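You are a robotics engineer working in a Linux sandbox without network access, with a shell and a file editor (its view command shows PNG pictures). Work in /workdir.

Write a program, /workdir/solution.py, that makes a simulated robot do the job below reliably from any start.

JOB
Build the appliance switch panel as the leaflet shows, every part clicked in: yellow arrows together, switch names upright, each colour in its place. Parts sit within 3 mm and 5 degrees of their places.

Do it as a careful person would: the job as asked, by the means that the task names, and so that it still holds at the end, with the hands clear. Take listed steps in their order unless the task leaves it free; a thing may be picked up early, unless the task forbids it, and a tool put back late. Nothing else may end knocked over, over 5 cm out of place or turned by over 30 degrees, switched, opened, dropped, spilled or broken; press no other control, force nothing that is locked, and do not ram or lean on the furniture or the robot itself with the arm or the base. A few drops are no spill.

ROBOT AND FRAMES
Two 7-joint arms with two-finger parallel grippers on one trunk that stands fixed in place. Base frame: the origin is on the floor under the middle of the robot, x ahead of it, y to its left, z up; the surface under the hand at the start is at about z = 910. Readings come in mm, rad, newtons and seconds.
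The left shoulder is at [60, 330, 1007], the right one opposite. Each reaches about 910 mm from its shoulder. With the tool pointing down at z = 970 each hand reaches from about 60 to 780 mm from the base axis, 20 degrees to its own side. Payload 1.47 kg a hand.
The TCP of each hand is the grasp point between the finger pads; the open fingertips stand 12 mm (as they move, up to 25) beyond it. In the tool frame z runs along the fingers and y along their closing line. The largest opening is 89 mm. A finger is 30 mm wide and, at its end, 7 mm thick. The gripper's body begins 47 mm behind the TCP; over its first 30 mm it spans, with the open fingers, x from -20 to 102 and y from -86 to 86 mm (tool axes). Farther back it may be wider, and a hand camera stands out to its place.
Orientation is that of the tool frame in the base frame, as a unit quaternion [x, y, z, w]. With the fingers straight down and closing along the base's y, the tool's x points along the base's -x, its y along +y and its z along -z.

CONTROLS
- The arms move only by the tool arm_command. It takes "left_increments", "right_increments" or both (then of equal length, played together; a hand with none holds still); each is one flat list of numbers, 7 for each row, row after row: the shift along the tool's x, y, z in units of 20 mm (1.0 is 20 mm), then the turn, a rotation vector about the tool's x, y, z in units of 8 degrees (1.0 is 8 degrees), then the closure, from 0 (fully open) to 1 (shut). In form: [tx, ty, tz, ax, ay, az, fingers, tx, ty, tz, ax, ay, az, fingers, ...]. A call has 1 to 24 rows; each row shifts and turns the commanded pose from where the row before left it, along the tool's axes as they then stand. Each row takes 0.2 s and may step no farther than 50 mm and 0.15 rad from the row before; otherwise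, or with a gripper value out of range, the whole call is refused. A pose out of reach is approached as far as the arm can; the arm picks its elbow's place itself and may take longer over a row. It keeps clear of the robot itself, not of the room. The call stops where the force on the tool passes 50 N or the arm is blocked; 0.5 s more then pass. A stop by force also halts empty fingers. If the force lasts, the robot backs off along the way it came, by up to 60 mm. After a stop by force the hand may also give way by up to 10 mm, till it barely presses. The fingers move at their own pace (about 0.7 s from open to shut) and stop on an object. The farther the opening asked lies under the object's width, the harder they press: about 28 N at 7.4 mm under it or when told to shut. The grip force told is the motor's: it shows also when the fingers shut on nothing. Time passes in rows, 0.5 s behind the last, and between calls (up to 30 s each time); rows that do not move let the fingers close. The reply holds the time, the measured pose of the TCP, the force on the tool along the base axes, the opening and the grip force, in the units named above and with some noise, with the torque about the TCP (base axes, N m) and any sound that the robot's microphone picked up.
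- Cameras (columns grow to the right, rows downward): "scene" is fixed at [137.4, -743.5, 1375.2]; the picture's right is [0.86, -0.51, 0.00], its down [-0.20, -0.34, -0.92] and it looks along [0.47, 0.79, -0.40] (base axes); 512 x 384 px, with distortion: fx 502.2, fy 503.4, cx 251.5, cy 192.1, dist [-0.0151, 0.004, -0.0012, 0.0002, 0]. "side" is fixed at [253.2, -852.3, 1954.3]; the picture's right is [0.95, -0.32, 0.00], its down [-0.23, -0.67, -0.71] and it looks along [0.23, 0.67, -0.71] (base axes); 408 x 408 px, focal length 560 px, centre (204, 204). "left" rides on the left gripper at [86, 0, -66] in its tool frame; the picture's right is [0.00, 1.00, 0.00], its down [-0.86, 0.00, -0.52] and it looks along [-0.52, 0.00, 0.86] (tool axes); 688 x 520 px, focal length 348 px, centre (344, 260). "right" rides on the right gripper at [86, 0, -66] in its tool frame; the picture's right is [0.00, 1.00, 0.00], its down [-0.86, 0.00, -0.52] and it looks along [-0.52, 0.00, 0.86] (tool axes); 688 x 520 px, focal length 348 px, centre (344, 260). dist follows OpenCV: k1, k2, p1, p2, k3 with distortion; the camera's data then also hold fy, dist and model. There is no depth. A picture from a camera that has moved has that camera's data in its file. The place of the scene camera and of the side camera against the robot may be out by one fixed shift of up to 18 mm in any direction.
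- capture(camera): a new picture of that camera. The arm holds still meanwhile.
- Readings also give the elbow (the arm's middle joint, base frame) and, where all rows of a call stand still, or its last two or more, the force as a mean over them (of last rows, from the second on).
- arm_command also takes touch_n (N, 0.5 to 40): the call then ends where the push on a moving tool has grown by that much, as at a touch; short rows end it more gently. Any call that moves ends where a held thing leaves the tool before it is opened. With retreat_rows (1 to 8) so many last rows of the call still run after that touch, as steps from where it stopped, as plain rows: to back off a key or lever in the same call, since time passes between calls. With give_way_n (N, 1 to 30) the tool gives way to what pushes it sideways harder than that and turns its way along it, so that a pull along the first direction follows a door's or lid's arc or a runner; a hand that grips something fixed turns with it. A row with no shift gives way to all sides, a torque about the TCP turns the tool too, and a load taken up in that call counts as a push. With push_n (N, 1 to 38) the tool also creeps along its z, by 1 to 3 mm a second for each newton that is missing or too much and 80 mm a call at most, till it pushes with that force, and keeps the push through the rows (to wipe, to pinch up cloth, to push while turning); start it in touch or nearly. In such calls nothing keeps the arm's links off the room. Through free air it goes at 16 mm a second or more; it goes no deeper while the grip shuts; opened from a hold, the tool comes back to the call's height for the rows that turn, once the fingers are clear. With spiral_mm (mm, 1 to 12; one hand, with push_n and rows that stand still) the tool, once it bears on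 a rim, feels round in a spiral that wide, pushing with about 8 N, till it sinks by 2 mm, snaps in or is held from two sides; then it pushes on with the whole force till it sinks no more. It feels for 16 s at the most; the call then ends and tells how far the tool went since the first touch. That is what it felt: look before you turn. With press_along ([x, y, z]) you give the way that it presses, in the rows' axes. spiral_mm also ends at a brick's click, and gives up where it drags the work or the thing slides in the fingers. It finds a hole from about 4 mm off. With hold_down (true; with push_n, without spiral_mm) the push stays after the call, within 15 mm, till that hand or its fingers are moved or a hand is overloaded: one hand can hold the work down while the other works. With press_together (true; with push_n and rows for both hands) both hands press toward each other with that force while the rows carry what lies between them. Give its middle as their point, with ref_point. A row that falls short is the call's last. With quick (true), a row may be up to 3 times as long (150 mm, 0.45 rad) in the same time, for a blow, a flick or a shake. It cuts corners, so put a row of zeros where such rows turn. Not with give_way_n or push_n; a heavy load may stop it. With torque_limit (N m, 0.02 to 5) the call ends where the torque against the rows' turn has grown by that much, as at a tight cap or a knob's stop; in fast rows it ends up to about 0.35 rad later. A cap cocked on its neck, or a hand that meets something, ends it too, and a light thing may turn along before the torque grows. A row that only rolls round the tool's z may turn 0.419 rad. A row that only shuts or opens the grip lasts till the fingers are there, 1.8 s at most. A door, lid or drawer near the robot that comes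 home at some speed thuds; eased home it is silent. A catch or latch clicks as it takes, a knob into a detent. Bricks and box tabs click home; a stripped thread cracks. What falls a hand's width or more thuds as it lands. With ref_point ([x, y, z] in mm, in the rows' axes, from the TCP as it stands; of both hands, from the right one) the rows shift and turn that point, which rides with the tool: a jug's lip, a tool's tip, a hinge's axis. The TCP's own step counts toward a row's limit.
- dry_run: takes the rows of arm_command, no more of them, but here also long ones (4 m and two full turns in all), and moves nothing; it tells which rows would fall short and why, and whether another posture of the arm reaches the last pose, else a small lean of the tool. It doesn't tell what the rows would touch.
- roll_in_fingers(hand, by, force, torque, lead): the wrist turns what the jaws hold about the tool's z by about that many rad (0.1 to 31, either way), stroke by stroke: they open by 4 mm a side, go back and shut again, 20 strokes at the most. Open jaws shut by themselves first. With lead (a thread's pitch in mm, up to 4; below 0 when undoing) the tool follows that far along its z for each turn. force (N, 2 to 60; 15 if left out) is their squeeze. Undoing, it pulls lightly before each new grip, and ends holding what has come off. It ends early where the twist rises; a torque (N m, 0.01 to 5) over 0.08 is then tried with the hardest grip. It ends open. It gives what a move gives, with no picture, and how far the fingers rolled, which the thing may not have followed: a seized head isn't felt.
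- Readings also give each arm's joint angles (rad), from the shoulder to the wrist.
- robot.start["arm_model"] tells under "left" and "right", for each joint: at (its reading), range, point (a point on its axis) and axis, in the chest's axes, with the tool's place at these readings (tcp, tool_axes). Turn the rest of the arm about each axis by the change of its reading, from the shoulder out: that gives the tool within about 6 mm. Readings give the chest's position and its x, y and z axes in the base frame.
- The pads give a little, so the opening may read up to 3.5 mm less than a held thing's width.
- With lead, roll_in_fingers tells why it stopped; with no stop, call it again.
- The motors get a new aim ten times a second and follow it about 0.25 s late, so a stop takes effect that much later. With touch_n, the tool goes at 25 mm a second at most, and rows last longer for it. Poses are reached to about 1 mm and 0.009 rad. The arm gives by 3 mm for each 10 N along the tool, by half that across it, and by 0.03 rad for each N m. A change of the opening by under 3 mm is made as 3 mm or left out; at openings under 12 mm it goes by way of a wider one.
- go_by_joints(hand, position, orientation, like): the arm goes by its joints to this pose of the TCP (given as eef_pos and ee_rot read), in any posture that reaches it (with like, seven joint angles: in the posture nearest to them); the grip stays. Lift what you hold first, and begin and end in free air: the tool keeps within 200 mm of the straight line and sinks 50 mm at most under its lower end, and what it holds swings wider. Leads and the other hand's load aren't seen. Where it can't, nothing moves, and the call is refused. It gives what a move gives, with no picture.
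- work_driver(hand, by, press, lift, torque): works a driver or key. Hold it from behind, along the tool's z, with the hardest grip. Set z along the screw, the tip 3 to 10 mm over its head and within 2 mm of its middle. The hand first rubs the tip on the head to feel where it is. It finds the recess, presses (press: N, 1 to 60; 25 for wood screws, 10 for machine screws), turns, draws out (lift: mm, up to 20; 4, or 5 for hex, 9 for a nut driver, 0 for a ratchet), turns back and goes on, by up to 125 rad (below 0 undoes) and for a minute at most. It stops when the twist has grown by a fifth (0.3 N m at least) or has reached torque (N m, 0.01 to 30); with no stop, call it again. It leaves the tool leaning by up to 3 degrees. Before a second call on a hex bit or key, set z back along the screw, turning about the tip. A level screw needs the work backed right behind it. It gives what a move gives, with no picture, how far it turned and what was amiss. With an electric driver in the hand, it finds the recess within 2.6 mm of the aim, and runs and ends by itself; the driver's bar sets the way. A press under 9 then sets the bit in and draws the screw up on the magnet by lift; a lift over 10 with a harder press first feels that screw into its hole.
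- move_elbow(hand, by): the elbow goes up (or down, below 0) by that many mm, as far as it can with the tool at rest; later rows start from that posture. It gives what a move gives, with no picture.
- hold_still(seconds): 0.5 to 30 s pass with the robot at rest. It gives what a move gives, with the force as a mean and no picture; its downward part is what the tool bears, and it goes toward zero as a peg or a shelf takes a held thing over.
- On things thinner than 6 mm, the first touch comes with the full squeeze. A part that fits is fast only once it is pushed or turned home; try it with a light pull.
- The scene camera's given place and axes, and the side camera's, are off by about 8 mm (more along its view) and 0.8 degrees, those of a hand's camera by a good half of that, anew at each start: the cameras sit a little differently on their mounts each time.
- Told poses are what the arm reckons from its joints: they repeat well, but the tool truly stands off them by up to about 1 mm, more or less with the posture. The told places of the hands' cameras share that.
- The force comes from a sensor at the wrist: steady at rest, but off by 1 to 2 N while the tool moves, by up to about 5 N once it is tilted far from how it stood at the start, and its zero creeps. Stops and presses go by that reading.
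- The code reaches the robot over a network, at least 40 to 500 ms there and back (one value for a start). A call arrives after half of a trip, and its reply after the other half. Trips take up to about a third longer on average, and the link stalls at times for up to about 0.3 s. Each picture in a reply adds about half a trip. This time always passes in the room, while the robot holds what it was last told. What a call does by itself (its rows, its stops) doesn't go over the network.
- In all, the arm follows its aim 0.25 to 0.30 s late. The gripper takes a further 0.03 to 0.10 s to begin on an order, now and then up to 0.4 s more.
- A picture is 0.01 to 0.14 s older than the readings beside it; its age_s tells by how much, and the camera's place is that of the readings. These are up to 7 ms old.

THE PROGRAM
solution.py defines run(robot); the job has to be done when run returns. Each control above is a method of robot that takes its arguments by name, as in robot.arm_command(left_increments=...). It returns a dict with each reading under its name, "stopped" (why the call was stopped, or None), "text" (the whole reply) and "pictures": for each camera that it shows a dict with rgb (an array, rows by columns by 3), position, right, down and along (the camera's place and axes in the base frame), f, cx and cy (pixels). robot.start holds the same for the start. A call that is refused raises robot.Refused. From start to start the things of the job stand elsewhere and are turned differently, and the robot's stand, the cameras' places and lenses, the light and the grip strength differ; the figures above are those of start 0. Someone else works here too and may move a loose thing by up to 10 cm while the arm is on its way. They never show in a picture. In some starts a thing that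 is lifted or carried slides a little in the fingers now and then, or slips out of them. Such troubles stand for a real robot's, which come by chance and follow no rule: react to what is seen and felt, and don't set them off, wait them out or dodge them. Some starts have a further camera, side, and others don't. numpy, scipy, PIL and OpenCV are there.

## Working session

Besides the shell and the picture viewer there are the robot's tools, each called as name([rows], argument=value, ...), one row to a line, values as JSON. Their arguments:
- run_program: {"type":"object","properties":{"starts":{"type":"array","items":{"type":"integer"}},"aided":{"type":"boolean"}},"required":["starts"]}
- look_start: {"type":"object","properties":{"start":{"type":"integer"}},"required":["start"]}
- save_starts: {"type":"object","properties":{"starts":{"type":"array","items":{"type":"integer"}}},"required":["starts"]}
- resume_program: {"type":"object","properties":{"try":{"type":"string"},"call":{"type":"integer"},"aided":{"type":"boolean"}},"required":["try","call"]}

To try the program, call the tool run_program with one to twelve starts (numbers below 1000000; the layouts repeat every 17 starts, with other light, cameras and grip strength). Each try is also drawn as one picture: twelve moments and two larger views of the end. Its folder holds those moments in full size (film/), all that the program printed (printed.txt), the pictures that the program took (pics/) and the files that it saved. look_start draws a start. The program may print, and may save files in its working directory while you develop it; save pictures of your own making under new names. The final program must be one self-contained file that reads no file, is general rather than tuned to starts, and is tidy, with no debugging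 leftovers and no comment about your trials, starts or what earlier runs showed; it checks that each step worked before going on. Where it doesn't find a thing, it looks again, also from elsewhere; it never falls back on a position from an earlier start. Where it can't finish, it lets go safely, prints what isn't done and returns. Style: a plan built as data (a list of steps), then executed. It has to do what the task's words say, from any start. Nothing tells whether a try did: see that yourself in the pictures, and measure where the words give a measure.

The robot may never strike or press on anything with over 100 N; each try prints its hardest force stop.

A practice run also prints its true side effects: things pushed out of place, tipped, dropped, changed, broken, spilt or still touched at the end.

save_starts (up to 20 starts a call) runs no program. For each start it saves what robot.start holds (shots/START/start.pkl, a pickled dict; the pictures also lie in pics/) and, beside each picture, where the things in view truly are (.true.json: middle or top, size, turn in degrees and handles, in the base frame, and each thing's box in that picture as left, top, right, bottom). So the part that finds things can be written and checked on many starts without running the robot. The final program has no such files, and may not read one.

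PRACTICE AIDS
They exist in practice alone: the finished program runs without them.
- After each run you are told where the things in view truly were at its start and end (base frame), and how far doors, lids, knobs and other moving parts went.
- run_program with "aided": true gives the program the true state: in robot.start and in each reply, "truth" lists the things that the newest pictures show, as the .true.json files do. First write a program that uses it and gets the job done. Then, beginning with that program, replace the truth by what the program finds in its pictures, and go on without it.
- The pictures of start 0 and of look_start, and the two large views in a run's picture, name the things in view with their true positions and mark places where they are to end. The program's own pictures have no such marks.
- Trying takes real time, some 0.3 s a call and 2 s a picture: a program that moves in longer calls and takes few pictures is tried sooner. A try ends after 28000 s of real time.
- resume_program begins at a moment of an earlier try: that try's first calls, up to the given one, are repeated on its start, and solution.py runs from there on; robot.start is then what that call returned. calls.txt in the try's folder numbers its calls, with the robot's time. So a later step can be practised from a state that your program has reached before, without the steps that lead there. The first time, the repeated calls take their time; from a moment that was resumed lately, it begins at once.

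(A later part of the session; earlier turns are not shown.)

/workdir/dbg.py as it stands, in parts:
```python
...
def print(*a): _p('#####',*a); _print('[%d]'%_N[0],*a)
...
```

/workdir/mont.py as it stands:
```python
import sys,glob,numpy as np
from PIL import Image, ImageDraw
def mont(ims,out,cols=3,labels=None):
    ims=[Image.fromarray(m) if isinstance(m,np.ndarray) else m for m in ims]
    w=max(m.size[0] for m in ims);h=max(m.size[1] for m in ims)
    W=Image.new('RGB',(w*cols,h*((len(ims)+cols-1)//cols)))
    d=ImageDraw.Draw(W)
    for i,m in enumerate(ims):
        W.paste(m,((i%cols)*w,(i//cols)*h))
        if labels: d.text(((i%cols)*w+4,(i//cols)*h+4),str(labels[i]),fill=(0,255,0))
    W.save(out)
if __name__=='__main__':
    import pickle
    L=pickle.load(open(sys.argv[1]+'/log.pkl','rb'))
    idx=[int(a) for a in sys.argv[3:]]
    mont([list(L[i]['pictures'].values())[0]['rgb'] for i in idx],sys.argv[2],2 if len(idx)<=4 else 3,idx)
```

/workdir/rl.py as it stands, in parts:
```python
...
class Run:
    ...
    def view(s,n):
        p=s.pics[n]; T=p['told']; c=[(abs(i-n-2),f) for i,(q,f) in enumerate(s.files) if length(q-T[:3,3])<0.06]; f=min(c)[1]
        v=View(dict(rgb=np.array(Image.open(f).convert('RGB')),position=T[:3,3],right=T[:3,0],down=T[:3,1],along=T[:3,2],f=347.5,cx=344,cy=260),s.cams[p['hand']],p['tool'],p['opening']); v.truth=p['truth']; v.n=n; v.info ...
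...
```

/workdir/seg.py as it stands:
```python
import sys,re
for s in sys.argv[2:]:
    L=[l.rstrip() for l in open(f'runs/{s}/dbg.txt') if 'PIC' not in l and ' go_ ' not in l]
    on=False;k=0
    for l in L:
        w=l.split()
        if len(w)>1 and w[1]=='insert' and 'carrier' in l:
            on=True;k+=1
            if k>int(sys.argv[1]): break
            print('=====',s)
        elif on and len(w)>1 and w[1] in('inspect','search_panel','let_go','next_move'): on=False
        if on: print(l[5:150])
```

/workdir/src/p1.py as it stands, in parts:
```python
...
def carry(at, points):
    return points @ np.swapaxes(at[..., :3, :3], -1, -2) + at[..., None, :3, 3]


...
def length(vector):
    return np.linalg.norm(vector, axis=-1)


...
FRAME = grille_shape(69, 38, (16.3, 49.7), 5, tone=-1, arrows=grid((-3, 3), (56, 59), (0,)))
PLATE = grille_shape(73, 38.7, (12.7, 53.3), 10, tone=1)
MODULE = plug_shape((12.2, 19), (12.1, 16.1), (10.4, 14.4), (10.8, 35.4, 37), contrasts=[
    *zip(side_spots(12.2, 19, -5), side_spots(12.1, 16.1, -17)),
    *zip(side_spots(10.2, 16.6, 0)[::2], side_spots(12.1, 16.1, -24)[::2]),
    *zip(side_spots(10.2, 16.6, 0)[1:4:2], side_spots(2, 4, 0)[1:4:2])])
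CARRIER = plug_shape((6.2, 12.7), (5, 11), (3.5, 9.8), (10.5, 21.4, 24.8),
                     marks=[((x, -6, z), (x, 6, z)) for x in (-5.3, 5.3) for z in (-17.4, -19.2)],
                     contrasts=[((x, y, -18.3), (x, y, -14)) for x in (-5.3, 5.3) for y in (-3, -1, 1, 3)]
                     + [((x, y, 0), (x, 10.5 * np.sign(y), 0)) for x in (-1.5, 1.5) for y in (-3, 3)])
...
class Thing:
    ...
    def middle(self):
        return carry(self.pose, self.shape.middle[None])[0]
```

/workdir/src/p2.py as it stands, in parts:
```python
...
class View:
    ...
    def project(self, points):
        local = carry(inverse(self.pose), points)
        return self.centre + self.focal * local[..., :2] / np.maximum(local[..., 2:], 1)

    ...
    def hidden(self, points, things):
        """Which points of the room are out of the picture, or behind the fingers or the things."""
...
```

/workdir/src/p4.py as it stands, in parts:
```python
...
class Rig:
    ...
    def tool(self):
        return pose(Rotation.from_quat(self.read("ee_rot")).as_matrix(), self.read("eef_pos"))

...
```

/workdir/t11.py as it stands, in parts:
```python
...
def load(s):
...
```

```bash
cd /workdir; python3 seg.py 2 026_start41 026_start48 026_start50 018_start8 | cut -c1-130 | grep -v "arm [123]  " | head -190
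```

```text
===== 026_start41
insert brown fuse carrier brown fuse carrier
  hold [-0.2 -0.3 -0.   0.  -1.1  0.1] agr 0.95 TRUE brown fuse carrier d[ 0.  -0.8 -0.4] tilt 1/2 yaw 165.5/-14.0
  panel [-0.1 -0.3 -0.6  0.  -0.2  0. ] agr 0.97 TRUE back box block d[0.1 0.2 0.3] tilt 0/0 yaw 165.4/166.0
    c835 l arm 15 {'push_n': 5} [ 619.     6.2 1053.3] F [-0.2  1.1  5.5] o 25.8
    c836 l arm 10 {'push_n': 5} [ 618.8    6.3 1053.2] F [1.4 0.2 4.8] o 25.8
    c837 l arm 10 {'push_n': 5} [ 619.3    6.1 1053.1] F [-2.8  2.3  5.3] o 25.8
    c838 l arm 5 {'push_n': 1} [ 619.4    6.  1053.2] F [-2.8  1.6  1.1] o 25.8
  hold [-4.   0.2  4.6 -0.1 -0.6 -0.1] agr 0.87 TRUE brown fuse carrier d[-2.5  0.1 -5.3] tilt 0/1 yaw 165.7/-14.0
  panel [-0.  -0.3 -0.6  0.1 -0.1  0. ] agr 0.96 TRUE back box block d[ 0.2 -0.  -0.3] tilt 0/0 yaw 165.5/166.0
    c844 l arm 15 {'push_n': 5} [ 621.5    6.  1056.9] F [-1.4  1.4  5.2] o 25.8
    c845 l arm 10 {'push_n': 5} [ 621.4    6.  1056.9] F [1.1 0.1 5. ] o 25.8
    c846 l arm 10 {'push_n': 5} [ 622.7    5.3 1056.9] F [-2.3  1.7  5.2] o 25.8
    c847 l arm 5 {'push_n': 1} [ 623.2    5.1 1056.9] F [0.3 0.3 1.4] o 25.8
press brown fuse carrier brown fuse carrier
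    c852 l arm 12 {'touch_n': 5} [ 630.9    2.6 1067.7] F [-0.1  0.5 -0.8] o 0.0
    c853 l arm 14 {'push_n': 6} [ 631.1    3.6 1052.6] F [-1.3  1.8  7. ] o 0.0
    c854 l arm 5 {'push_n': 12} [ 631.     3.6 1052.6] F [-2.4  2.8 12.1] o 0.0
    c855 l arm 5 {'push_n': 17} [ 630.8    3.8 1052.5] F [-0.5  0.6 17.1] o 0.0
    c856 l arm 5 {'push_n': 22} [ 630.7    3.8 1052.5] F [-1.8  1.8 21.3] o 0.0
    c857 l arm 5 {'push_n': 26} [ 630.7    3.8 1052.5] F [-2.9  2.3 25.8] o 0.0
    c858 l arm 5 {'push_n': 30} [ 630.5    3.8 1052.5] F [-0.9  0.4 29.8] o 0.0
    c859 l arm 5 {'push_n': 34} [ 630.5    3.9 1052.5] F [-2.4  1.4 33.8] o 0.0
    c860 l arm 5 {'push_n': 38} [ 630.3    3.9 1052.5] F [-1.4  1.2 37.5] o 0.0
    c861 l arm 5 {'push_n': 38} [ 630.3    3.9 1052.5] F [-1.4  1.  38.5] o 0.0
    c862 l arm 5  [ 631.2    3.8 1052.7] F [-0.4  0.7  0.6] o 0.0 left hand): the arm was blocked; the commanded pose is now the m
    c863 l arm 5 {'push_n': 1} [ 631.1    3.9 1052.6] F [0.1 0.5 0. ] o 0.0
===== 026_start41
insert brown fuse carrier brown fuse carrier
  hold [-0.2 -0.2  1.5  0.1  1.1 -0.1] agr 0.82 TRUE brown fuse carrier d[ 0.1 -0.3 -0.4] tilt 1/3 yaw 165.4/-13.0
  panel [ 0.2 -0.1 -0.2  0.  -0.1 -0. ] agr 0.96 TRUE back box block d[-0.5 -0.1 -0.5] tilt 0/0 yaw 165.5/165.0
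    c929 l arm 15 {'push_n': 5} [ 619.     5.4 1054.1] F [-1.1  1.5  5.5] o 26.5
    c930 l arm 10 {'push_n': 5} [ 618.7    5.5 1054. ] F [1.8 0.  4.9] o 26.5
    c931 l arm 10 {'push_n': 5} [ 619.4    5.3 1054. ] F [-4.6  1.9  4.8] o 26.5
    c932 l arm 5 {'push_n': 1} [ 619.7    5.4 1054.1] F [-4.6  1.5  1.6] o 26.5
  hold [-0.5  0.1 -0.1 -0.   0.4 -0. ] agr 0.82 TRUE brown fuse carrier d[-0.2 -0.4 -1. ] tilt 1/2 yaw 165.5/-13.0
  panel [-0.1 -0.1 -0.  -0.   0.  -0. ] agr 0.94 TRUE back box block d[-0.7 -0.2 -0.5] tilt 0/0 yaw 165.4/165.0
    c938 l arm 15 {'push_n': 5} [ 619.4    5.8 1054.5] F [-0.6  1.1  5.1] o 25.8
    c939 l arm 10 {'push_n': 5} [ 619.2    5.9 1054.4] F [1.  0.2 5.6] o 25.8
    c940 l arm 10 {'push_n': 5} [ 619.8    5.5 1054. ] F [-5.   2.8  5.7] o 25.8
    c941 l arm 5 {'push_n': 1} [ 620.1    5.3 1054.2] F [-4.2  1.5  0.6] o 25.8
  hold [-3.  -0.1  2.9  0.2  3.3 -0.1] agr 0.82 TRUE brown fuse carrier d[-1.9  0.5 -3.9] tilt 4/2 yaw 165.6/-14.0
  panel [ 0.1 -0.1 -0.1 -0.  -0.  -0. ] agr 0.99 TRUE back box block d[-0.6 -0.3 -0.6] tilt 0/0 yaw 165.4/165.0
    c946 l arm 15 {'push_n': 5} [ 623.7    5.  1058.1] F [-2.3  2.6  4.6] o 25.8
    c947 l arm 10 {'push_n': 5} [ 623.3    5.2 1057.8] F [-0.7  0.5  5.1] o 25.8
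    c948 l arm 10 {'push_n': 5} [ 623.7    4.9 1057.8] F [-6.   3.6  5. ] o 25.8
    c949 l arm 5 {'push_n': 1} [ 623.9    4.7 1057.9] F [-3.5  3.   0.8] o 25.8
##### Setback: the brown fuse carrier does not find its opening.
===== 026_start48
insert brown fuse carrier brown fuse carrier
  hold [-2.4  0.   2.6 -0.1  1.3  0.1] agr 0.92 TRUE brown fuse carrier d[ 2.9 -1.6 -3.3] tilt 1/0 yaw -12.4/168.0
  panel [-0.1 -0.1 -0.5 -0.1  0.1 -0.3] agr 0.93 TRUE back box block d[-0.2 -0.9 -0.6] tilt 0/0 yaw 167.4/168.0
    c615 r arm 15 {'push_n': 5} [ 657.5  -29.4 1057.9] F [-0.9 -0.6  4.9] o 25.9
    c616 r arm 2 {'push_n': 10, 'spiral_mm': 4} [ 657.7  -32.  1049.3] F [-0.5 -0.2  0.9] o 25.9 right hand): it sank and bears ag
    c617 r arm 6 {'push_n': 8} [ 657.5  -32.1 1049.2] F [-2.4 -1.7  7.6] o 25.9
    c618 r arm 5 {'push_n': 12} [ 657.5  -32.1 1048.7] F [-3.1 -2.3 11. ] o 25.9
    c619 r arm 5 {'push_n': 17} [ 657.1  -32.  1048. ] F [-3.  -2.  16.7] o 25.9
    c620 r arm 5 {'push_n': 22} [ 657.2  -31.8 1044.1] F [ 0.1 -0.5 19.4] o 25.9  ['heard: snap']
    c621 r arm 5 {'push_n': 1} [ 657.6  -31.8 1044.1] F [4.7 2.6 1.4] o 25.9
##### The brown fuse carrier is clicked in.
===== 026_start48
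insert black fuse carrier black fuse carrier
  hold [ 0.4 -0.3  2.8  0.1  1.  -0.1] agr 0.84 TRUE black fuse carrier d[ 1.8 -0.8 -2.9] tilt 1/4 yaw -12.8/167.0
  panel [-0.8 -0.4 -0.3  0.1  0.1  0.2] agr 0.94 TRUE back box block d[-0.2 -0.2 -0.9] tilt 0/0 yaw 167.6/168.0
    c691 r arm 15 {'push_n': 5} [ 634.1  -25.8 1054.5] F [ 1.  -0.9  4.5] o 25.9
    c692 r arm 10 {'push_n': 5} [ 633.9  -25.7 1054.4] F [ 2.7 -0.7  4.7] o 25.9
    c693 r arm 10 {'push_n': 5} [ 634.5  -25.9 1053.9] F [-2.1 -1.1  5.5] o 25.9
    c694 r arm 5 {'push_n': 1} [ 634.6  -25.8 1054. ] F [-0.5 -0.2  0.7] o 25.9
press black fuse carrier black fuse carrier
    c699 r arm 12 {'touch_n': 5} [ 645.8  -28.3 1068.5] F [-0.5 -0.5  0.3] o 0.0
    c701 r arm 14 {'push_n': 6} [ 645.5  -29.3 1060. ] F [-0.7 -2.1  6.1] o 0.0
    c702 r arm 24 {'push_n': 5} [ 646.4  -30.7 1057.6] F [-2.8 -0.5  5.2] o 0.0
    c703 r arm 8 {'push_n': 6} [ 646.3  -30.2 1057.6] F [ 0.6 -1.9  5.9] o 0.0
    c704 r arm 24 {'push_n': 5} [ 645.   -28.  1057.4] F [ 1.6 -2.3  5.7] o 0.0
    c705 r arm 8 {'push_n': 6} [ 645.1  -28.3 1057.4] F [-1.  -1.   5.8] o 0.0
    c706 r arm 5 {'push_n': 1} [ 645.1  -29.  1057.6] F [-0.3 -0.6  1.1] o 0.0
===== 026_start50
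insert brown fuse carrier brown fuse carrier
  hold [-2.8 -0.1  2.6  0.   2.1 -0. ] agr 0.91 TRUE brown fuse carrier d[ 3.  -0.7 -3.5] tilt 1/2 yaw -4.7/175.0
  panel [-0.1 -0.1 -0.1  0.1 -0.  -0.4] agr 0.97 TRUE back box block d[-0.7  0.2  0.6] tilt 4/3 yaw -4.8/-5.0
    c825 r arm 15 {'push_n': 5} [ 406.   -72.8 1050.2] F [-1.2 -2.4  5.3] o 26.1
    c826 r arm 10 {'push_n': 5} [ 406.3  -72.7 1050.2] F [-2.8 -2.3  5.7] o 26.1
    c827 r arm 10 {'push_n': 5} [ 405.5  -72.7 1050.1] F [ 2.9 -1.   4.5] o 26.1
    c828 r arm 5 {'push_n': 1} [ 403.5  -72.5 1049.8] F [ 0.3 -1.3  0.6] o 26.1
  hold [ 0.2 -0.3 -0.3  0.1  0.1 -0. ] agr 0.87 TRUE brown fuse carrier d[ 2.4  0.1 -2.7] tilt 3/4 yaw -4.6/175.0
  panel [-0.  -0.1  0.  -0.  -0.1  0.1] agr 0.97 TRUE back box block d[0.3 0.1 0.7] tilt 4/3 yaw -4.7/-5.0
    c834 r arm 15 {'push_n': 5} [ 406.2  -72.2 1050.1] F [-1.1 -1.7  5.4] o 26.1
    c835 r arm 10 {'push_n': 5} [ 406.6  -72.2 1050.1] F [-2.7 -1.4  5.6] o 26.1
    c836 r arm 10 {'push_n': 5} [ 406.   -72.2 1050.1] F [ 2.6 -0.6  4.1] o 26.1
    c837 r arm 5 {'push_n': 1} [ 404.3  -71.7 1050.2] F [ 0.1 -1.1  0.3] o 26.1
  hold [ 0.4  0.4 -0.2 -0.2 -0.1  0. ] agr 0.83 TRUE brown fuse carrier d[ 2.1 -0.1 -1.9] tilt 4/5 yaw -4.6/175.0
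  panel [-0.1  0.2 -0.1  0.   0.   0. ] agr 0.97 TRUE back box block d[0.2 0.3 0.5] tilt 4/3 yaw -4.7/-5.0
    c843 r arm 15 {'push_n': 5} [ 406.9  -72.4 1050.3] F [-1.  -2.1  4.9] o 26.1
    c844 r arm 10 {'push_n': 5} [ 407.2  -72.1 1050.3] F [-2.6 -1.6  3.7] o 26.1
    c845 r arm 10 {'push_n': 5} [ 406.7  -72.2 1050.3] F [ 3.5 -1.   5.5] o 26.1
    c846 r arm 5 {'push_n': 1} [ 404.9  -72.4 1050.1] F [ 0.1 -1.   0.6] o 26.1
##### Setback: the brown fuse carrier does not find its opening.
===== 026_start50
insert brown fuse carrier brown fuse carrier
  hold [-2.7 -0.   2.6  0.   1.8 -0. ] agr 0.93 TRUE brown fuse carrier d[ 2.  -0.3 -2.6] tilt 2/2 yaw -4.6/-4.0
  panel [ 0.4  0.2 -0.3 -0.  -0.1 -0. ] agr 0.99 TRUE back box block d[0.3 0.6 0.2] tilt 4/3 yaw -4.6/-5.0
    c948 r arm 15 {'push_n': 5} [ 408.3  -72.  1049.8] F [ 2.1 -0.6  4.5] o 26.1
    c949 r arm 10 {'push_n': 5} [ 409.1  -72.8 1047.6] F [ 1.8 -1.8  3. ] o 26.1
    c950 r arm 10 {'push_n': 5} [ 408.7  -72.6 1046.2] F [ 5.7 -1.2  5.4] o 26.1
    c951 r arm 5 {'push_n': 1} [ 408.6  -72.6 1046.2] F [7.1 0.  1.4] o 26.1
press brown fuse carrier brown fuse carrier
    c956 r arm 12 {'touch_n': 5} [ 410.2  -73.7 1061. ] F [-0.1 -0.9 -0.1] o 0.0
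    c958 r arm 14 {'push_n': 6} [ 410.2  -71.4 1052.6] F [-1.5  0.3  4. ] o 0.0
    c959 r arm 24 {'push_n': 5} [ 410.1  -72.9 1050.8] F [-4.9  0.   7. ] o 0.0
    c960 r arm 8 {'push_n': 6} [ 410.3  -72.4 1050.9] F [-1.6 -2.1  5.4] o 0.0
    c961 r arm 24 {'push_n': 5} [ 410.   -70.2 1050.6] F [ 1.2 -1.3  2.9] o 0.0
    c962 r arm 8 {'push_n': 6} [ 409.7  -71.5 1050.4] F [-1.8 -0.9  6.3] o 0.0
    c963 r arm 5 {'push_n': 1} [ 410.4  -72.6 1050.3] F [ 0.3 -0.9 -0.3] o 0.0
===== 018_start8
insert brown fuse carrier brown fuse carrier
  hold [-1.1  0.3  4.5 -0.1 -0.9  0.1] agr 0.83 TRUE brown fuse carrier d[ 0.4 -0.3 -0.3] tilt 1/1 yaw -70.9/109.0
  align insert [ 0.7  1.  -0.1  0.2  0.  -0.7] agr 0.58 TRUE back box block d[5.5 2.5 1.6] tilt 0/0 yaw -71.7/-71.0
    c631 r arm 14 {'push_n': 6} [ 561.7  -13.4 1060.2] F [-1.2  0.   6.7] o 25.9
    c632 r arm 2 {'push_n': 10, 'spiral_mm': 4} [ 556.9  -16.1 1052.5] F [0.5 1.4 1.3] o 25.9 right hand): it sank and bears again
    c633 r arm 8 {'push_n': 8} [ 556.7  -16.1 1052.5] F [-1.4  0.   8. ] o 25.9
    c634 r arm 6 {'push_n': 15} [ 556.6  -16.  1051.7] F [-3.1 -1.3 14.5] o 25.9
    c635 r arm 6 {'push_n': 22} [ 556.4  -16.  1049.8] F [-4.1 -2.3 20.3] o 25.9
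    c636 r arm 6 {'push_n': 28} [ 556.7  -15.5 1045.3] F [-4.7 -2.4 26.6] o 25.9  ['heard: snap']
    c637 r arm 6 {'push_n': 1} [ 557.   -15.4 1045.3] F [-1.   0.4  2.4] o 25.9
##### The brown fuse carrier is clicked in.
===== 018_start8
insert black fuse carrier black fuse carrier
  hold [-0.7 -0.1  0.1  0.   1.1  0. ] agr 0.80 TRUE black fuse carrier d[0.  0.3 0.1] tilt 1/2 yaw -71.7/107.0
  align insert [ 0.3 -0.2 -0.2  0.   0.1 -0.2] agr 0.62 TRUE back box block d[5.8 2.4 1.4] tilt 0/0 yaw -71.9/-71.0
    c691 r arm 14 {'push_n': 6} [ 569.4  -36.7 1057. ] F [-1.4  0.3  6.3] o 25.9
    c692 r arm 2 {'push_n': 10, 'spiral_mm': 4} [ 564.5  -38.1 1047.9] F [0.2 1.5 0.5] o 25.9 right hand): it sank and bears again
    c693 r arm 8 {'push_n': 8} [ 564.3  -38.2 1047.9] F [-1.6  0.   7.5] o 25.9
    c694 r arm 6 {'push_n': 15} [ 564.6  -38.3 1046.7] F [-4.1 -1.6 15.2] o 25.9
    c695 r arm 6 {'push_n': 22} [ 564.8  -38.1 1042.8] F [-4.7 -2.4 22.1] o 25.9  ['heard: snap']
    c696 r arm 6 {'push_n': 1} [ 565.   -38.  1042.9] F [-0.8  0.8  2.2] o 25.9
##### The black fuse carrier is clicked in.
```

```bash
cd /workdir; cat x1.py | head -60; head -5 runs/026_start49/calls.txt; sed -n 70,78p runs/026_start49/calls.txt | cut -c1-400
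```

```text
def run(robot):
    rig=Rig(robot); rig.asked[rig.arm]=45
    P=rig.tool[:3,3]
    if P[0]>600: box=shift(601.8,-66.5,1004)@turn(Z,-89); seat=(0,33,11); lean=np.array([-12,12])
    else: box=shift(458.6,21.8,1002.4)@turn(Z,-2)@turn(Y,-1.8); seat=(25,33,11); lean=np.array([0])
    down=-box[:3,2]
    spot=box@shift(*seat)
    tools=chain(spot,turn(Y,180+lean)@shift(x=15*np.sign(lean)),turn(Z,[0,180]),shift(z=-fingertip(32)))
    c=effort(rig.arm,tools,45,[TABLE_TOP])+0.1*rig.turning(tools); print(c)
    tool=tools[c.argmin()]
    rig.fingers(32)
    rig.travel(shift(z=45)@tool,[TABLE_TOP])
    rig.settle(shift(z=12)@tool,0.5)
    rig.push(6,down,12)
    print('height',dot(tool[:3,3]-rig.tool[:3,3],down))
    for f in (12,17,22,26,30,34,38,38):
        if rig.clicked: break
        F=rig.read('force'); lat=F-down*dot(F,down)
        rig.push(f,down,5,lat/5/5)
    rig.ease(down); rig.rise(45); rig.fingers(89); rig.look()
1 4.8 s go_by_joints
2 4.9 s capture
3 6.6 s go_by_joints
4 8.1 s go_by_joints
5 8.2 s capture
70 113.4 s arm_command
71 114.2 s arm_command
72 115.4 s arm_command
73 116.8 s arm_command
74 118.1 s arm_command
75 119.1 s go_by_joints
76 119.2 s capture
77 120.5 s arm_command
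78 122.4 s arm_command
```

```bash
cd /workdir; export OMP_NUM_THREADS=1 OPENBLAS_NUM_THREADS=1; cat > t30.py <<'E'
from rl import *
# list the hold pictures of carriers with true poses
def truepose(x):
    return x
ims=[]
for n in ('026_start36','026_start41','026_start50','026_start35'):
    R=Run(n)
    for p in R.pics:
        if 'hold' in p and 'panel' in p and p['hold'][0]==3:
            v=R.view(p['n']); old=v.tool@p['hold'][1]; new=p['panel'][2]
            tr=[x for x in p['truth'] if 'carrier' in x['name']]
            x=min(tr,key=lambda x:length(Thing(CARRIER,old).middle-x['centre']))
            Rm=v.tool[:3,:3]
            print(n,p['n'],'true-old (tool)',(x['centre']-Thing(CARRIER,old).middle)@Rm,'true-new',(x['centre']-Thing(CARRIER,new).middle)@Rm)
            if len(ims)<12 and p['n']%2==0:
                c=v.project(Thing(CARRIER,old).middle[None])[0].astype(int)
                S=5
                im=cv2.resize(v.rgb[c[1]-50:c[1]+50,c[0]-60:c[0]+60],None,fx=S,fy=S,interpolation=cv2.INTER_CUBIC)
                for at,col in((new,(0,255,0)),):
                    t=Thing(CARRIER,at); P=carry(at,CARRIER.points); ok=~v.hidden(P,[t])
                    for q in (v.project(P)[ok]-c+(60,50)+0.5)*S: cv2.circle(im,(int(q[0]),int(q[1])),2,col,-1)
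                cv2.putText(im,'%s %d'%(n,p['n']),(4,16),0,.55,(0,255,0),2)
                ims.append(Image.fromarray(im))
print(x)
mont(ims[:6],'v/m.png',3)
E
python3 t30.py
```

```text
026_start36 93 true-old (tool) [-0.7 -0.2  0.8] true-new [ 3.2 -0.2 -3.5]
026_start36 94 true-old (tool) [ 3.2 -0.  -3.9] true-new [ 3.4 -0.1 -3.6]
026_start36 95 true-old (tool) [ 2.8  0.1 -4.1] true-new [ 4.8  0.2 -5.8]
026_start36 125 true-old (tool) [1.5 0.1 1. ] true-new [ 4.1  0.2 -5.1]
026_start36 207 true-old (tool) [ 0.6 -0.1  0.7] true-new [ 1.6 -0.6 -2.1]
026_start36 357 true-old (tool) [0.9 0.3 0.7] true-new [0.3 0.2 0.2]
026_start36 358 true-old (tool) [ 0.5 -0.2 -1.2] true-new [ 2.3 -0.  -2.5]
026_start36 366 true-old (tool) [-1.1  1.  -0.1] true-new [-0.9  0.8  0.3]
026_start41 207 true-old (tool) [-0.6 -1.  -0.4] true-new [-0.2 -0.7 -0.4]
026_start41 208 true-old (tool) [-1.  -0.2 -0.3] true-new [ 3.1 -0.5 -4.9]
026_start41 220 true-old (tool) [-0.1 -0.5  1.1] true-new [-0.1 -0.3 -0.4]
026_start41 221 true-old (tool) [-0.2 -0.3 -1. ] true-new [ 0.2 -0.4 -1. ]
026_start41 222 true-old (tool) [ 0.1 -0.2 -0.8] true-new [ 2.3 -0.  -3.7]
026_start41 252 true-old (tool) [ 0.  -0.3  0.1] true-new [-0.2 -0.5  0. ]
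026_start41 253 true-old (tool) [-0.6 -0.3 -1.1] true-new [-0.4 -0.1 -0.9]
026_start41 254 true-old (tool) [-0.2 -0.5 -1.1] true-new [-0.3 -0.5 -1. ]
026_start41 284 true-old (tool) [-0.2  0.  -0.3] true-new [ 4.1 -0.5 -6.3]
026_start50 180 true-old (tool) [ 0.6  0.3 -1.1] true-new [ 2.9  0.4 -3.7]
026_start50 181 true-old (tool) [ 2.4 -0.6 -3.2] true-new [ 2.1 -0.3 -2.9]
026_start50 182 true-old (tool) [ 2.2  0.4 -2.4] true-new [ 1.8 -0.  -2.1]
026_start50 212 true-old (tool) [-0.4  0.2 -0.1] true-new [ 1.9  0.2 -2.8]
026_start35 208 true-old (tool) [0.3 1.7 0.2] true-new [ 3.6  1.2 -4. ]
026_start35 209 true-old (tool) [ 3.1  0.1 -4. ] true-new [ 3.2  0.4 -3.7]
026_start35 210 true-old (tool) [ 3.1  0.9 -4.4] true-new [ 3.2  0.9 -3.9]
026_start35 218 true-old (tool) [ 0.2  0.9 -1.5] true-new [ 1.   0.6 -1. ]
026_start35 222 true-old (tool) [-0.3  0.   0.6] true-new [-0.5 -0.1  0.3]
026_start35 223 true-old (tool) [-0.4  0.3  0. ] true-new [-0.   0.1 -0.1]
026_start35 224 true-old (tool) [ 0.1  0.2 -0.1] true-new [ 0.5  0.2 -0.2]
026_start35 288 true-old (tool) [-0.1  0.4  0.5] true-new [0.3 0.3 0.3]
026_start35 289 true-old (tool) [ 0.4 -0.3 -0.6] true-new [ 0.1  0.  -0.8]
026_start35 290 true-old (tool) [ 0.2  0.3 -0.1] true-new [ 3.4  0.2 -4.4]
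{'name': 'black fuse carrier', 'centre': [570.0, -62.0, 1048.0], 'size': [14.0, 26.0, 25.0], 'yaw': 93.0, 'tilt': 3, 'foot_top_z': [1035.0, 1061.0]}
```

View /workdir/v/m.png

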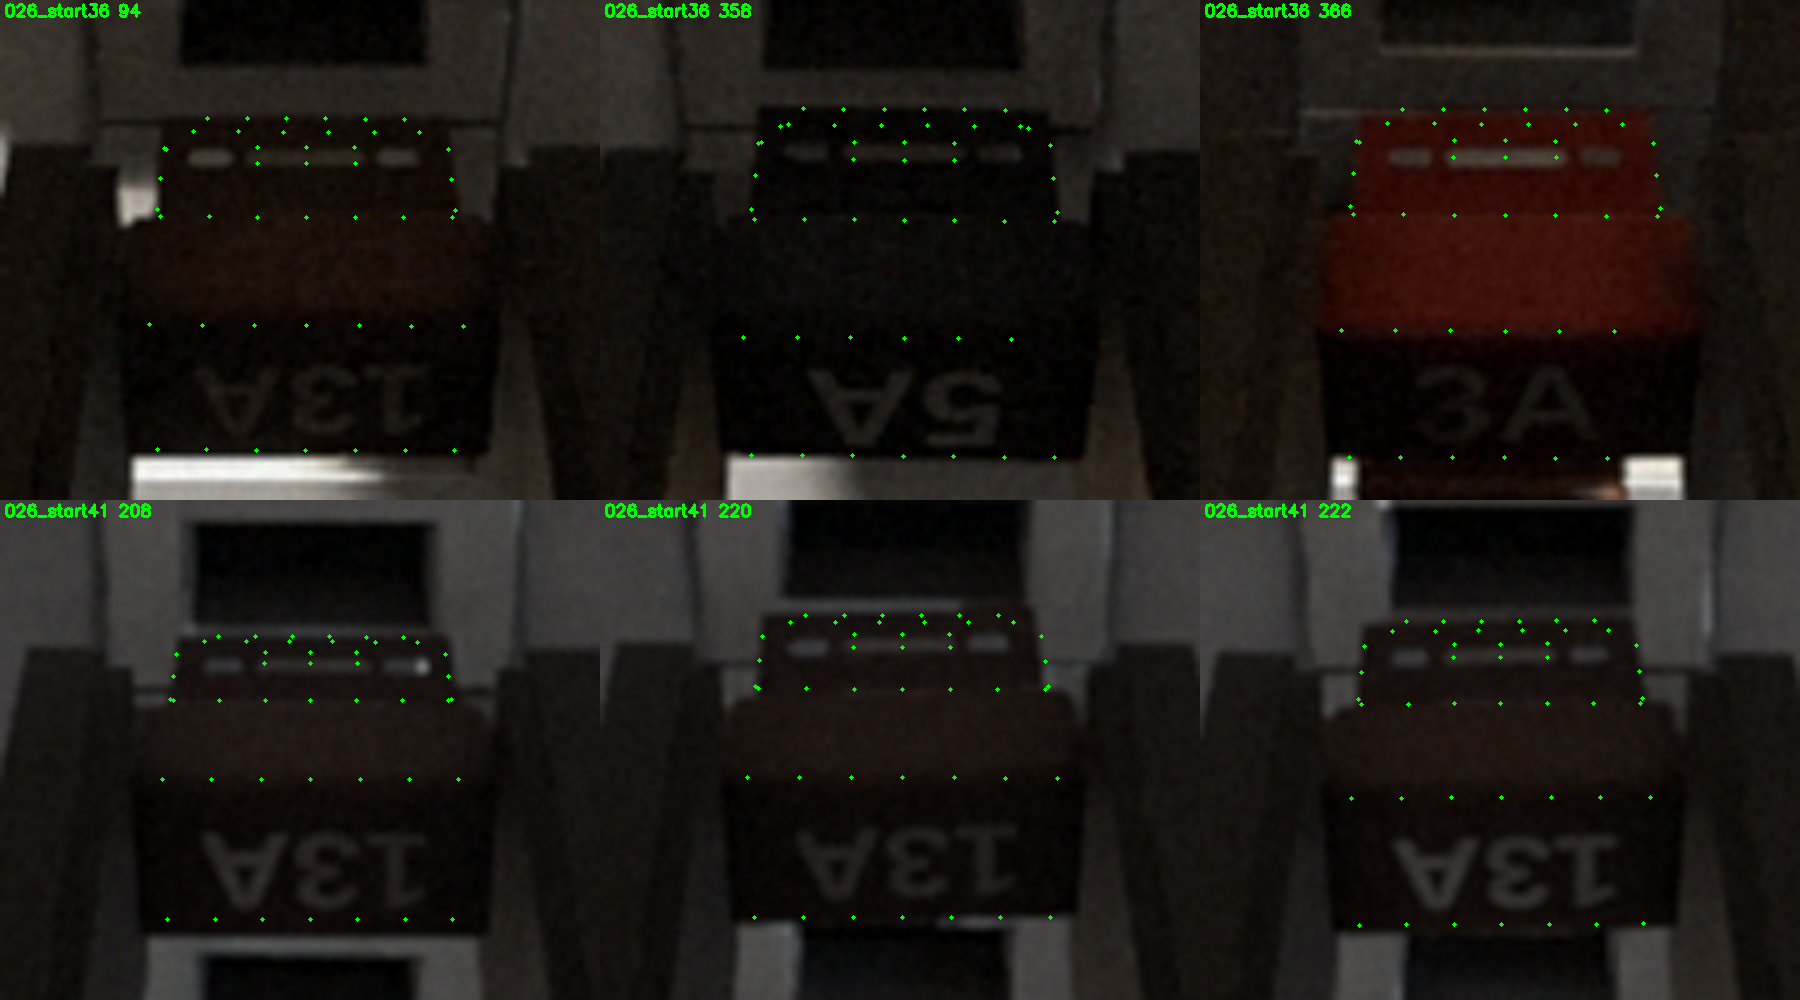

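```bash
cd /workdir; export OMP_NUM_THREADS=1 OPENBLAS_NUM_THREADS=1; cat > t31.py <<'E'
from rl import *
import os
SH=[FRAME,PLATE,MODULE,CARRIER]; KEY=['grid','plate','module','carrier']
for d in sorted(glob.glob('runs/0[12]*')):
    if not os.path.exists(d+'/pics.pkl'): continue
    try: pics=pickle.load(open(d+'/pics.pkl','rb'))[0]
    except Exception as e: continue
    E=[];last=-5
    for p in pics:
        if 'hold' in p:
            k=p['hold'][0]; old=p['tool']@p['hold'][1]; t=Thing(SH[k],old)
            tr=[x for x in p['truth'] if KEY[k] in x['name']]
            if not tr: continue
            x=min(tr,key=lambda x:length(t.middle-x['centre']))
            e=(x['centre']-t.middle-old[:3,2]*2*('switch' in x['name']))
            first=p['n']!=last+1 or 'panel' not in p; last=p['n']
            if first:
                E.append(e@p['tool'][:3,:3])
                if length(e)>2.6: print(d[5:],p['n'],x['name'],'ins' if 'panel' in p else 'set','tool',e@p['tool'][:3,:3],'base',e,'tilt',round(np.degrees(np.arccos(old[2,2]))),x['tilt'],'tooltilt',round(np.degrees(np.arccos(-p['tool'][2,2]))))
    if E: print(d[5:],len(E),'median',np.median(E,0),'mad',np.median(np.abs(E-np.median(E,0)),0)*1.48)
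E
python3 t31.py
```

```text
019_start35 68 blue switch module set tool [ 0.1  2.3 -1.6] base [-1.4  2.2  1. ] tilt 90 91 tooltilt 53
019_start35 72 blue switch module set tool [-2.3 -0.1  2.9] base [-0.6 -1.2 -3.4] tilt 0 4 tooltilt 60
019_start35 7 median [-0.1  0.   0.6] mad [0.6 0.1 0.9]
019_start37 12 median [-0.3  0.1  0.5] mad [0.6 0.6 0.9]
019_start38 37 red switch module set tool [ 0.6 -2.4  1.2] base [-2.2  1.  -1.3] tilt 0 2 tooltilt 37
019_start38 28 median [0.4 0.1 0.2] mad [0.6 0.6 0.5]
026_start34 23 median [-0.2  0.2  0.2] mad [0.5 0.5 0.7]
026_start35 163 fuse module ins tool [ 0.5 -0.1  2.9] base [-0.1  0.5 -2.9] tilt 0 0 tooltilt 0
026_start35 225 black fuse carrier set tool [ 0.7 -0.3  2.8] base [ 0.3 -0.5 -2.8] tilt 2 1 tooltilt 3
026_start35 291 black fuse carrier set tool [ 3.7 -0.2 -4.6] base [ 0.6 -4.4  4. ] tilt 10 12 tooltilt 10
026_start35 26 median [ 0.2 -0.   0.3] mad [0.6 0.5 0.7]
026_start36 96 brown fuse carrier set tool [ 4.9  0.1 -5.4] base [ 1.  -5.   5.2] tilt 2 4 tooltilt 3
026_start36 28 median [ 0.  -0.1  0.4] mad [0.7 0.4 0.8]
026_start37 17 median [-0.1  0.   0.1] mad [0.5 0.5 1.1]
026_start41 212 brown fuse carrier set tool [  6.5   0.3 -12.6] base [ 6.4  4.9 11.7] tilt 0 77 tooltilt 7
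026_start41 223 brown fuse carrier set tool [ 3.1 -0.2 -3.1] base [1.2 2.9 3. ] tilt 3 5 tooltilt 2
026_start41 24 median [-0.  -0.2 -0.4] mad [0.7 0.4 0.7]
026_start47 18 median [-0.1  0.5 -0.1] mad [1.4 0.6 1.1]
026_start48 124 black fuse carrier set tool [-2.1  1.9  1.1] base [ 0.2  2.7 -1.4] tilt 90 91 tooltilt 7
026_start48 144 black fuse carrier ins tool [-1.8 -0.3  2.1] base [-1.   0.5 -2.6] tilt 0 2 tooltilt 18
026_start48 169 black fuse carrier ins tool [-14.   -0.9 -10.4] base [-15.1   4.6   7.4] tilt 0 85 tooltilt 12
026_start48 253 black fuse carrier set tool [-2.5  1.1 -9.7] base [7.  3.7 6.2] tilt 0 88 tooltilt 38
026_start48 305 black fuse carrier ins tool [-4.4 -0.6 -8.5] base [-5.7  2.1  7.4] tilt 0 78 tooltilt 12
026_start48 309 black fuse carrier ins tool [ 1.8 -0.1 -9. ] base [-0.   0.   9.2] tilt 0 84 tooltilt 12
026_start48 344 black fuse carrier set tool [-2.6 -0.8  0.7] base [ 0.7 -2.7  0.4] tilt 0 2 tooltilt 23
026_start48 348 black fuse carrier ins tool [-2.1  0.3 -1.6] base [ 1.8 -0.2  2. ] tilt 0 1 tooltilt 12
026_start48 356 black fuse carrier ins tool [ 9.1 -0.2 -9.4] base [-10.6   2.3   7.3] tilt 0 90 tooltilt 12
026_start48 391 black fuse carrier ins tool [ 6.8 -0.4 -5.2] base [ 5.5 -0.9  6.5] tilt 0 88 tooltilt 12
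026_start48 395 black fuse carrier ins tool [ 0.1  0.  -9.6] base [-2.   0.5  9.4] tilt 0 81 tooltilt 12
026_start48 434 red fuse carrier set tool [-2.8  0.9 -0.6] base [-1.3  2.2  1.6] tilt 0 3 tooltilt 22
026_start48 438 red fuse carrier ins tool [-2.8 -0.2 -1. ] base [ 2.5 -0.8  1.3] tilt 0 1 tooltilt 6
026_start48 59 median [-0.1 -0.1 -0.4] mad [0.9 0.6 1.4]
026_start49 11 median [-0.1  0.3  0.7] mad [0.6 0.5 0.6]
026_start50 131 fuse module set tool [ 1.1 -0.5  2.5] base [ 0.3 -0.4 -2.7] tilt 91 90 tooltilt 22
026_start50 183 brown fuse carrier set tool [ 2.7  0.  -3.3] base [2.7 1.  3.1] tilt 2 2 tooltilt 4
026_start50 23 median [0.  0.1 0.4] mad [0.7 0.3 0.7]
```

```bash
cd /workdir; f=runs/026_start48/dbg.txt; n=$(grep -n "brown fuse carrier is clicked" $f | cut -d: -f1); tail -n +$n $f | grep -v PIC | grep -v ' c[0-9]* [lr] ' | cut -c1-190 | head -120
```

```text
2438 ##### The brown fuse carrier is clicked in.
2438 inspect black fuse carrier
2463   -> black fuse carrier True [667.4 257.4 926.8] z [-0.35, 0.94, 0.04] agr [88.6 77. ] TRUE black fuse carrier d[1.4 0.4 0.8] tilt 88/90 yaw 163.2/-68.0
2463 next_move black fuse carrier black fuse carrier
2463   MOVE black fuse carrier lying left cost 2.3 w 25/39  tilt 6 -> 8 [ 324.5 -152.   916.2]
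2463 pick black fuse carrier
2479   align pick [-0.  -0.1  0.1 -0.4 -1.8  0.2] agr 0.89 TRUE black fuse carrier d[1.4 0.3 1.2] tilt 89/90 yaw 160.1/-68.0
2495 set_down black fuse carrier
2505   hold [-7.6  0.4  6.   0.  -3.9  0.1] agr 0.80 TRUE black fuse carrier d[ 4.7  2.  -6.4] tilt 86/91 yaw 37.9/90.0
2520 inspect black fuse carrier
2529   -> black fuse carrier True [ 309.4 -164.2  916.9] z [0.76, 0.65, 0.09] agr [87.7 77.5] TRUE black fuse carrier d[ 0.4 -1.2 -0.1] tilt 85/81 yaw 54.7/-140.0
2529 next_move black fuse carrier black fuse carrier
2534   MOVE black fuse carrier up left cost 2.2 w 25/39  tilt 62 -> -23 [ 315.  -160.   934.8]
2534 pick black fuse carrier
2550   align pick [-0.   0.1  0.   0.2 -0.6 -0.2] agr 0.90 TRUE black fuse carrier d[ 0.4 -1.1 -0.2] tilt 84/81 yaw 50.9/-140.0
2564 set_down black fuse carrier
2582   hold [-1.2 -0.1  0.5 -0.1 -1.2  0.1] agr 0.73 TRUE black fuse carrier d[ 1.  -2.5  0.4] tilt 1/3 yaw -99.9/79.0
2598 inspect black fuse carrier
2609   -> black fuse carrier True [ 315.5 -159.4  923.7] z [-0.0, 0.05, 1.0] agr [84.6 93.8] TRUE black fuse carrier d[ 0.5 -2.4  0.7] tilt 3/0 yaw -101.3/79.0
2609 next_move black fuse carrier black fuse carrier
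2609   MOVE black fuse carrier HOME right cost 1.0 w 26/38  tilt -15 -> -12 [ 639.2  -26.4 1024.8]
2609 pick black fuse carrier
2630   align pick [-0.1  0.  -0.  -0.  -0.3  0.3] agr 0.74 TRUE black fuse carrier d[ 0.5 -2.4  0.6] tilt 3/0 yaw -101.1/79.0
2645 insert black fuse carrier black fuse carrier
2658   hold [ 0.4 -0.3  2.8  0.1  1.  -0.1] agr 0.84 TRUE black fuse carrier d[ 1.8 -0.8 -2.9] tilt 1/4 yaw -12.8/167.0
2660   panel [-0.8 -0.4 -0.3  0.1  0.1  0.2] agr 0.94 TRUE back box block d[-0.2 -0.2 -0.9] tilt 0/0 yaw 167.6/168.0
2715 press black fuse carrier black fuse carrier
2800 inspect black fuse carrier
2817   -> black fuse carrier True [ 637.8  -25.7 1016. ] z [-0.04, -0.05, 1.0] agr [90.5 91.3] TRUE black fuse carrier d[ 0.8  0.3 -2. ] tilt 4/2 yaw 168.0/167.0
2817 next_move black fuse carrier black fuse carrier
2817   MOVE black fuse carrier HOME right cost 1.8 w 26/38  tilt -14 -> -12 [ 638.3  -26.8 1024.5]
2817 pick black fuse carrier
2827   align pick [-0.  -0.   0.1 -0.2  0.8  0.5] agr 0.95 TRUE black fuse carrier d[ 0.6  0.2 -2. ] tilt 3/2 yaw 168.6/167.0
2850 insert black fuse carrier black fuse carrier
2855   hold [ 0.6 -0.5  0.2  0.3  2.9 -0.1] agr 0.83 TRUE black fuse carrier d[-0.7 -0.2 -1. ] tilt 3/3 yaw 167.8/167.0
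2855   panel [-0.3  0.1 -0.1 -0.  -0.   0. ] agr 0.98 TRUE back box block d[-0.4 -1.1 -0.9] tilt 0/0 yaw 167.6/168.0
2922 press black fuse carrier black fuse carrier
2998 inspect black fuse carrier
3011   -> black fuse carrier True [ 638.   -26.9 1017.4] z [-0.02, 0.04, 1.0] agr [77.3 90.9] TRUE black fuse carrier d[ 0.  -0.9 -0.6] tilt 2/3 yaw 166.9/167.0
3011 next_move black fuse carrier black fuse carrier
3011   MOVE black fuse carrier HOME left cost 1.7 w 26/38  tilt 20 -> 18 [ 637.9  -26.7 1024.5]
3011 pick black fuse carrier
3027   align pick [ 0.1  0.5 -0.6  0.8 -0.4 -1.5] agr 1.00 TRUE black fuse carrier d[ 0.2 -0.3 -1.2] tilt 2/3 yaw 165.4/167.0
3052 insert black fuse carrier black fuse carrier
3058   hold [ 2.9  0.1 -1.9  0.1 -4.3 -0.2] agr 0.92 TRUE black fuse carrier d[1.1 0.1 3.3] tilt 4/0 yaw 167.8/169.0
3059   panel [-0.2 -0.  -0.1  0.1 -0.   0.3] agr 0.97 TRUE back box block d[-0.7 -1.1 -1. ] tilt 0/0 yaw 167.9/168.0
3163 press black fuse carrier black fuse carrier
3236 inspect black fuse carrier
3246   -> black fuse carrier True [ 636.4  -27.5 1019.9] z [0.01, 0.07, 1.0] agr [73.8 93.5] TRUE black fuse carrier d[1.4 1.5 1.9] tilt 4/1 yaw 168.2/167.0
3246 next_move black fuse carrier black fuse carrier
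3246   MOVE black fuse carrier HOME left cost 1.5 w 26/38  tilt 19 -> 18 [ 637.6  -26.7 1024.4]
3246 pick black fuse carrier
3254   align pick [ 0.   0.  -0.4 -0.7  1.  -0. ] agr 0.79 TRUE black fuse carrier d[1.3 1.3 1.5] tilt 5/1 yaw 168.1/167.0
3277 insert black fuse carrier black fuse carrier
3282   hold [ 0.8  0.2  0.2  0.  -2.5 -0.1] agr 0.92 TRUE black fuse carrier d[ 1.2 -0.8  2.6] tilt 3/2 yaw 168.0/168.0
3283   panel [-1.4 -2.3  0.2  0.  -0.1  1.1] agr 0.96 TRUE back box block d[-0.  -0.3 -0.8] tilt 0/0 yaw 169.0/169.0
3389 press black fuse carrier black fuse carrier
3466 inspect black fuse carrier
3478   -> black fuse carrier True [ 635.3  -29.5 1019.3] z [-0.02, -0.02, 1.0] agr [78.4 87. ] TRUE black fuse carrier d[ 1.3 -0.5  0.3] tilt 2/1 yaw 167.4/168.0
3478 next_move black fuse carrier black fuse carrier
3478   MOVE black fuse carrier HOME right cost 1.1 w 26/38  tilt 13 -> 12 [ 635.5  -28.9 1024.7]
3478 pick black fuse carrier
3498   align pick [-0.1  0.1  0.1 -0.1 -0.3 -0.2] agr 0.83 TRUE black fuse carrier d[ 1.3 -0.4  0.4] tilt 2/1 yaw 167.2/168.0
3522 insert black fuse carrier black fuse carrier
3527   hold [ 1.   0.5 -0.2 -0.2 -5.2 -0. ] agr 1.00 TRUE black fuse carrier d[ 1.4 -0.9  0.6] tilt 5/2 yaw 169.1/169.0
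3527   panel [-0.7 -0.8  0.  -0.   0.1 -0.5] agr 0.98 TRUE back box block d[ 0.2 -1.1 -0.7] tilt 0/0 yaw 168.5/168.0
3637 press black fuse carrier black fuse carrier
3713 inspect black fuse carrier
3726   -> black fuse carrier True [ 634.   -21.6 1016.4] z [-0.08, -0.06, 0.99] agr [97.7 91.5] TRUE black fuse carrier d[ 1.   0.4 -1.6] tilt 6/3 yaw 167.1/167.0
3726 next_move black fuse carrier black fuse carrier
3726   MOVE black fuse carrier HOME right cost 1.7 w 26/38  tilt -16 -> -12 [ 635.1  -29.7 1024.7]
3726 pick black fuse carrier
3736   align pick [-0.1 -0.2 -0.2 -0.1 -0.4 -0. ] agr 0.95 TRUE black fuse carrier d[ 1.   0.2 -1.8] tilt 6/3 yaw 167.1/167.0
3759 insert black fuse carrier black fuse carrier
3764   hold [-0.5 -0.4 -0.3  0.3  1.1 -0.3] agr 0.86 TRUE black fuse carrier d[ 0.6 -0.9 -2.2] tilt 1/4 yaw 168.7/168.0
3764   panel [-2.1  7.3 -0.2 -0.  -0.  -0.3] agr 0.93 TRUE back box block d[ 0.1 -0.9 -0.9] tilt 0/0 yaw 168.2/167.0
3807 press black fuse carrier black fuse carrier
3875 inspect black fuse carrier
3891   -> black fuse carrier True [ 633.9  -21.2 1016.2] z [-0.05, -0.04, 1.0] agr [81.  93.5] TRUE black fuse carrier d[ 0.9 -0.2 -1.8] tilt 3/1 yaw 168.5/167.0
3891 next_move black fuse carrier black fuse carrier
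3891   MOVE black fuse carrier HOME right cost 1.8 w 26/38  tilt -14 -> -12 [ 633.2  -22.5 1024.5]
3891 pick black fuse carrier
3900   align pick [-0.1  0.1 -0.   1.   1.1 -0.3] agr 0.97 TRUE black fuse carrier d[ 0.6  0.1 -1.8] tilt 4/1 yaw 168.2/167.0
3918 insert black fuse carrier black fuse carrier
3923   hold [-0.1 -0.5  0.   0.5  0.5 -0.4] agr 0.88 TRUE black fuse carrier d[ 0.1 -0.7 -1.9] tilt 1/4 yaw 168.4/167.0
3924   panel [-0.3  0.3 -0.  -0.  -0.  -1.3] agr 0.98 TRUE back box block d[-0.2 -0.6 -0.9] tilt 0/0 yaw 166.9/167.0
3966 press black fuse carrier black fuse carrier
4039 inspect black fuse carrier
4056   -> black fuse carrier True [ 632.9  -20.6 1016.9] z [-0.01, -0.02, 1.0] agr [88.1 95.6] TRUE black fuse carrier d[-0.1  0.4 -1.1] tilt 1/3 yaw 166.8/167.0
4056 next_move black fuse carrier black fuse carrier
4056   MOVE black fuse carrier HOME right cost 1.5 w 26/38  tilt 13 -> 12 [ 633.6  -22.4 1024.5]
4056 pick black fuse carrier
4065   align pick [ 0.   0.  -0.1 -0.  -0.  -0.1] agr 0.74 TRUE black fuse carrier d[-0.   0.4 -1.2] tilt 1/3 yaw 166.7/167.0
4086 insert black fuse carrier black fuse carrier
4091   hold [ 4.   0.3 -3.2 -0.2 -4.5  0.1] agr 1.00 TRUE black fuse carrier d[ 2.3 -1.4  2. ] tilt 5/3 yaw 166.6/167.0
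4091   panel [ 0.6  0.3  0.1 -0.   0.2  0.2] agr 0.98 TRUE back box block d[ 0.2 -0.3 -0.8] tilt 0/0 yaw 167.1/167.0
4172 press black fuse carrier black fuse carrier
4246 inspect black fuse carrier
4260   -> black fuse carrier True [ 633.1  -21.  1018.4] z [-0.02, -0.03, 1.0] agr [97.8 86. ] TRUE black fuse carrier d[ 1.1 -1.   0.4] tilt 2/2 yaw 166.7/166.0
4260 next_move black fuse carrier black fuse carrier
4260   MOVE black fuse carrier HOME right cost 1.3 w 26/38  tilt 13 -> 12 [ 634.1  -22.  1024.5]
4260 pick black fuse carrier
4271   align pick [-0.   0.1  0.1  0.2 -0.5 -0. ] agr 0.71 TRUE black fuse carrier d[ 1.2 -0.9  0.6] tilt 3/2 yaw 166.7/166.0
4289 insert black fuse carrier black fuse carrier
4293   hold [-1.9  0.2  4.4 -0.2 -4.8  0.2] agr 0.91 TRUE black fuse carrier d[-0.8  0.1 -3.7] tilt 5/2 yaw 166.8/166.0
4294   panel [-2.   1.   0.1 -0.1  0.  -1.3] agr 0.96 TRUE back box block d[ 0.2 -0.4 -0.7] tilt 1/0 yaw 165.8/166.0
4336   hold [-3.5  0.   3.5 -0.1  1.4  0.1] agr 0.96 TRUE black fuse carrier d[-2.8  0.4 -9. ] tilt 1/5 yaw 165.8/166.0
4336   panel [-0.2 -0.6 -0.2  0.1 -0.1  1. ] agr 0.96 TRUE back box block d[ 0.1 -0.9 -0.9] tilt 0/0 yaw 166.8/166.0
4378 press black fuse carrier black fuse carrier
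4408 inspect black fuse carrier
4420   -> black fuse carrier True [ 630.9  -21.4 1014.7] z [0.02, -0.01, 1.0] agr [76.7 88.6] TRUE black fuse carrier d[13.9 -5.4 -7.3] tilt 1/81 yaw 166.8/167.0
4420 next_move black fuse carrier black fuse carrier
4420   MOVE black fuse carrier HOME right cost 2.0 w 26/38  tilt 11 -> 12 [ 632.1  -21.6 1024.5]
4420 pick black fuse carrier
4431   align pick [ 0.1 -0.2 -0.3  0.6  0.1 -0.8] agr 0.76 TRUE black fuse carrier d[14.  -5.5 -7.7] tilt 2/81 yaw 166.0/167.0
4449 insert black fuse carrier black fuse carrier
4454   hold [ 1.   0.  12.1 -0.  10.1 -0. ] agr 0.91 TRUE brown fuse carrier d[-17.4   2.1  20.1] tilt 10/2 yaw 166.6/166.0
4455   panel [-0.1  0.6  0.1  0.  -0.  -0.2] agr 0.96 TRUE back box block d[ 1.  -1.3 -0.8] tilt 0/0 yaw 166.6/166.0
4543 press black fuse carrier black fuse carrier
4565 ##### Setback: the black fuse carrier does not go in.
```

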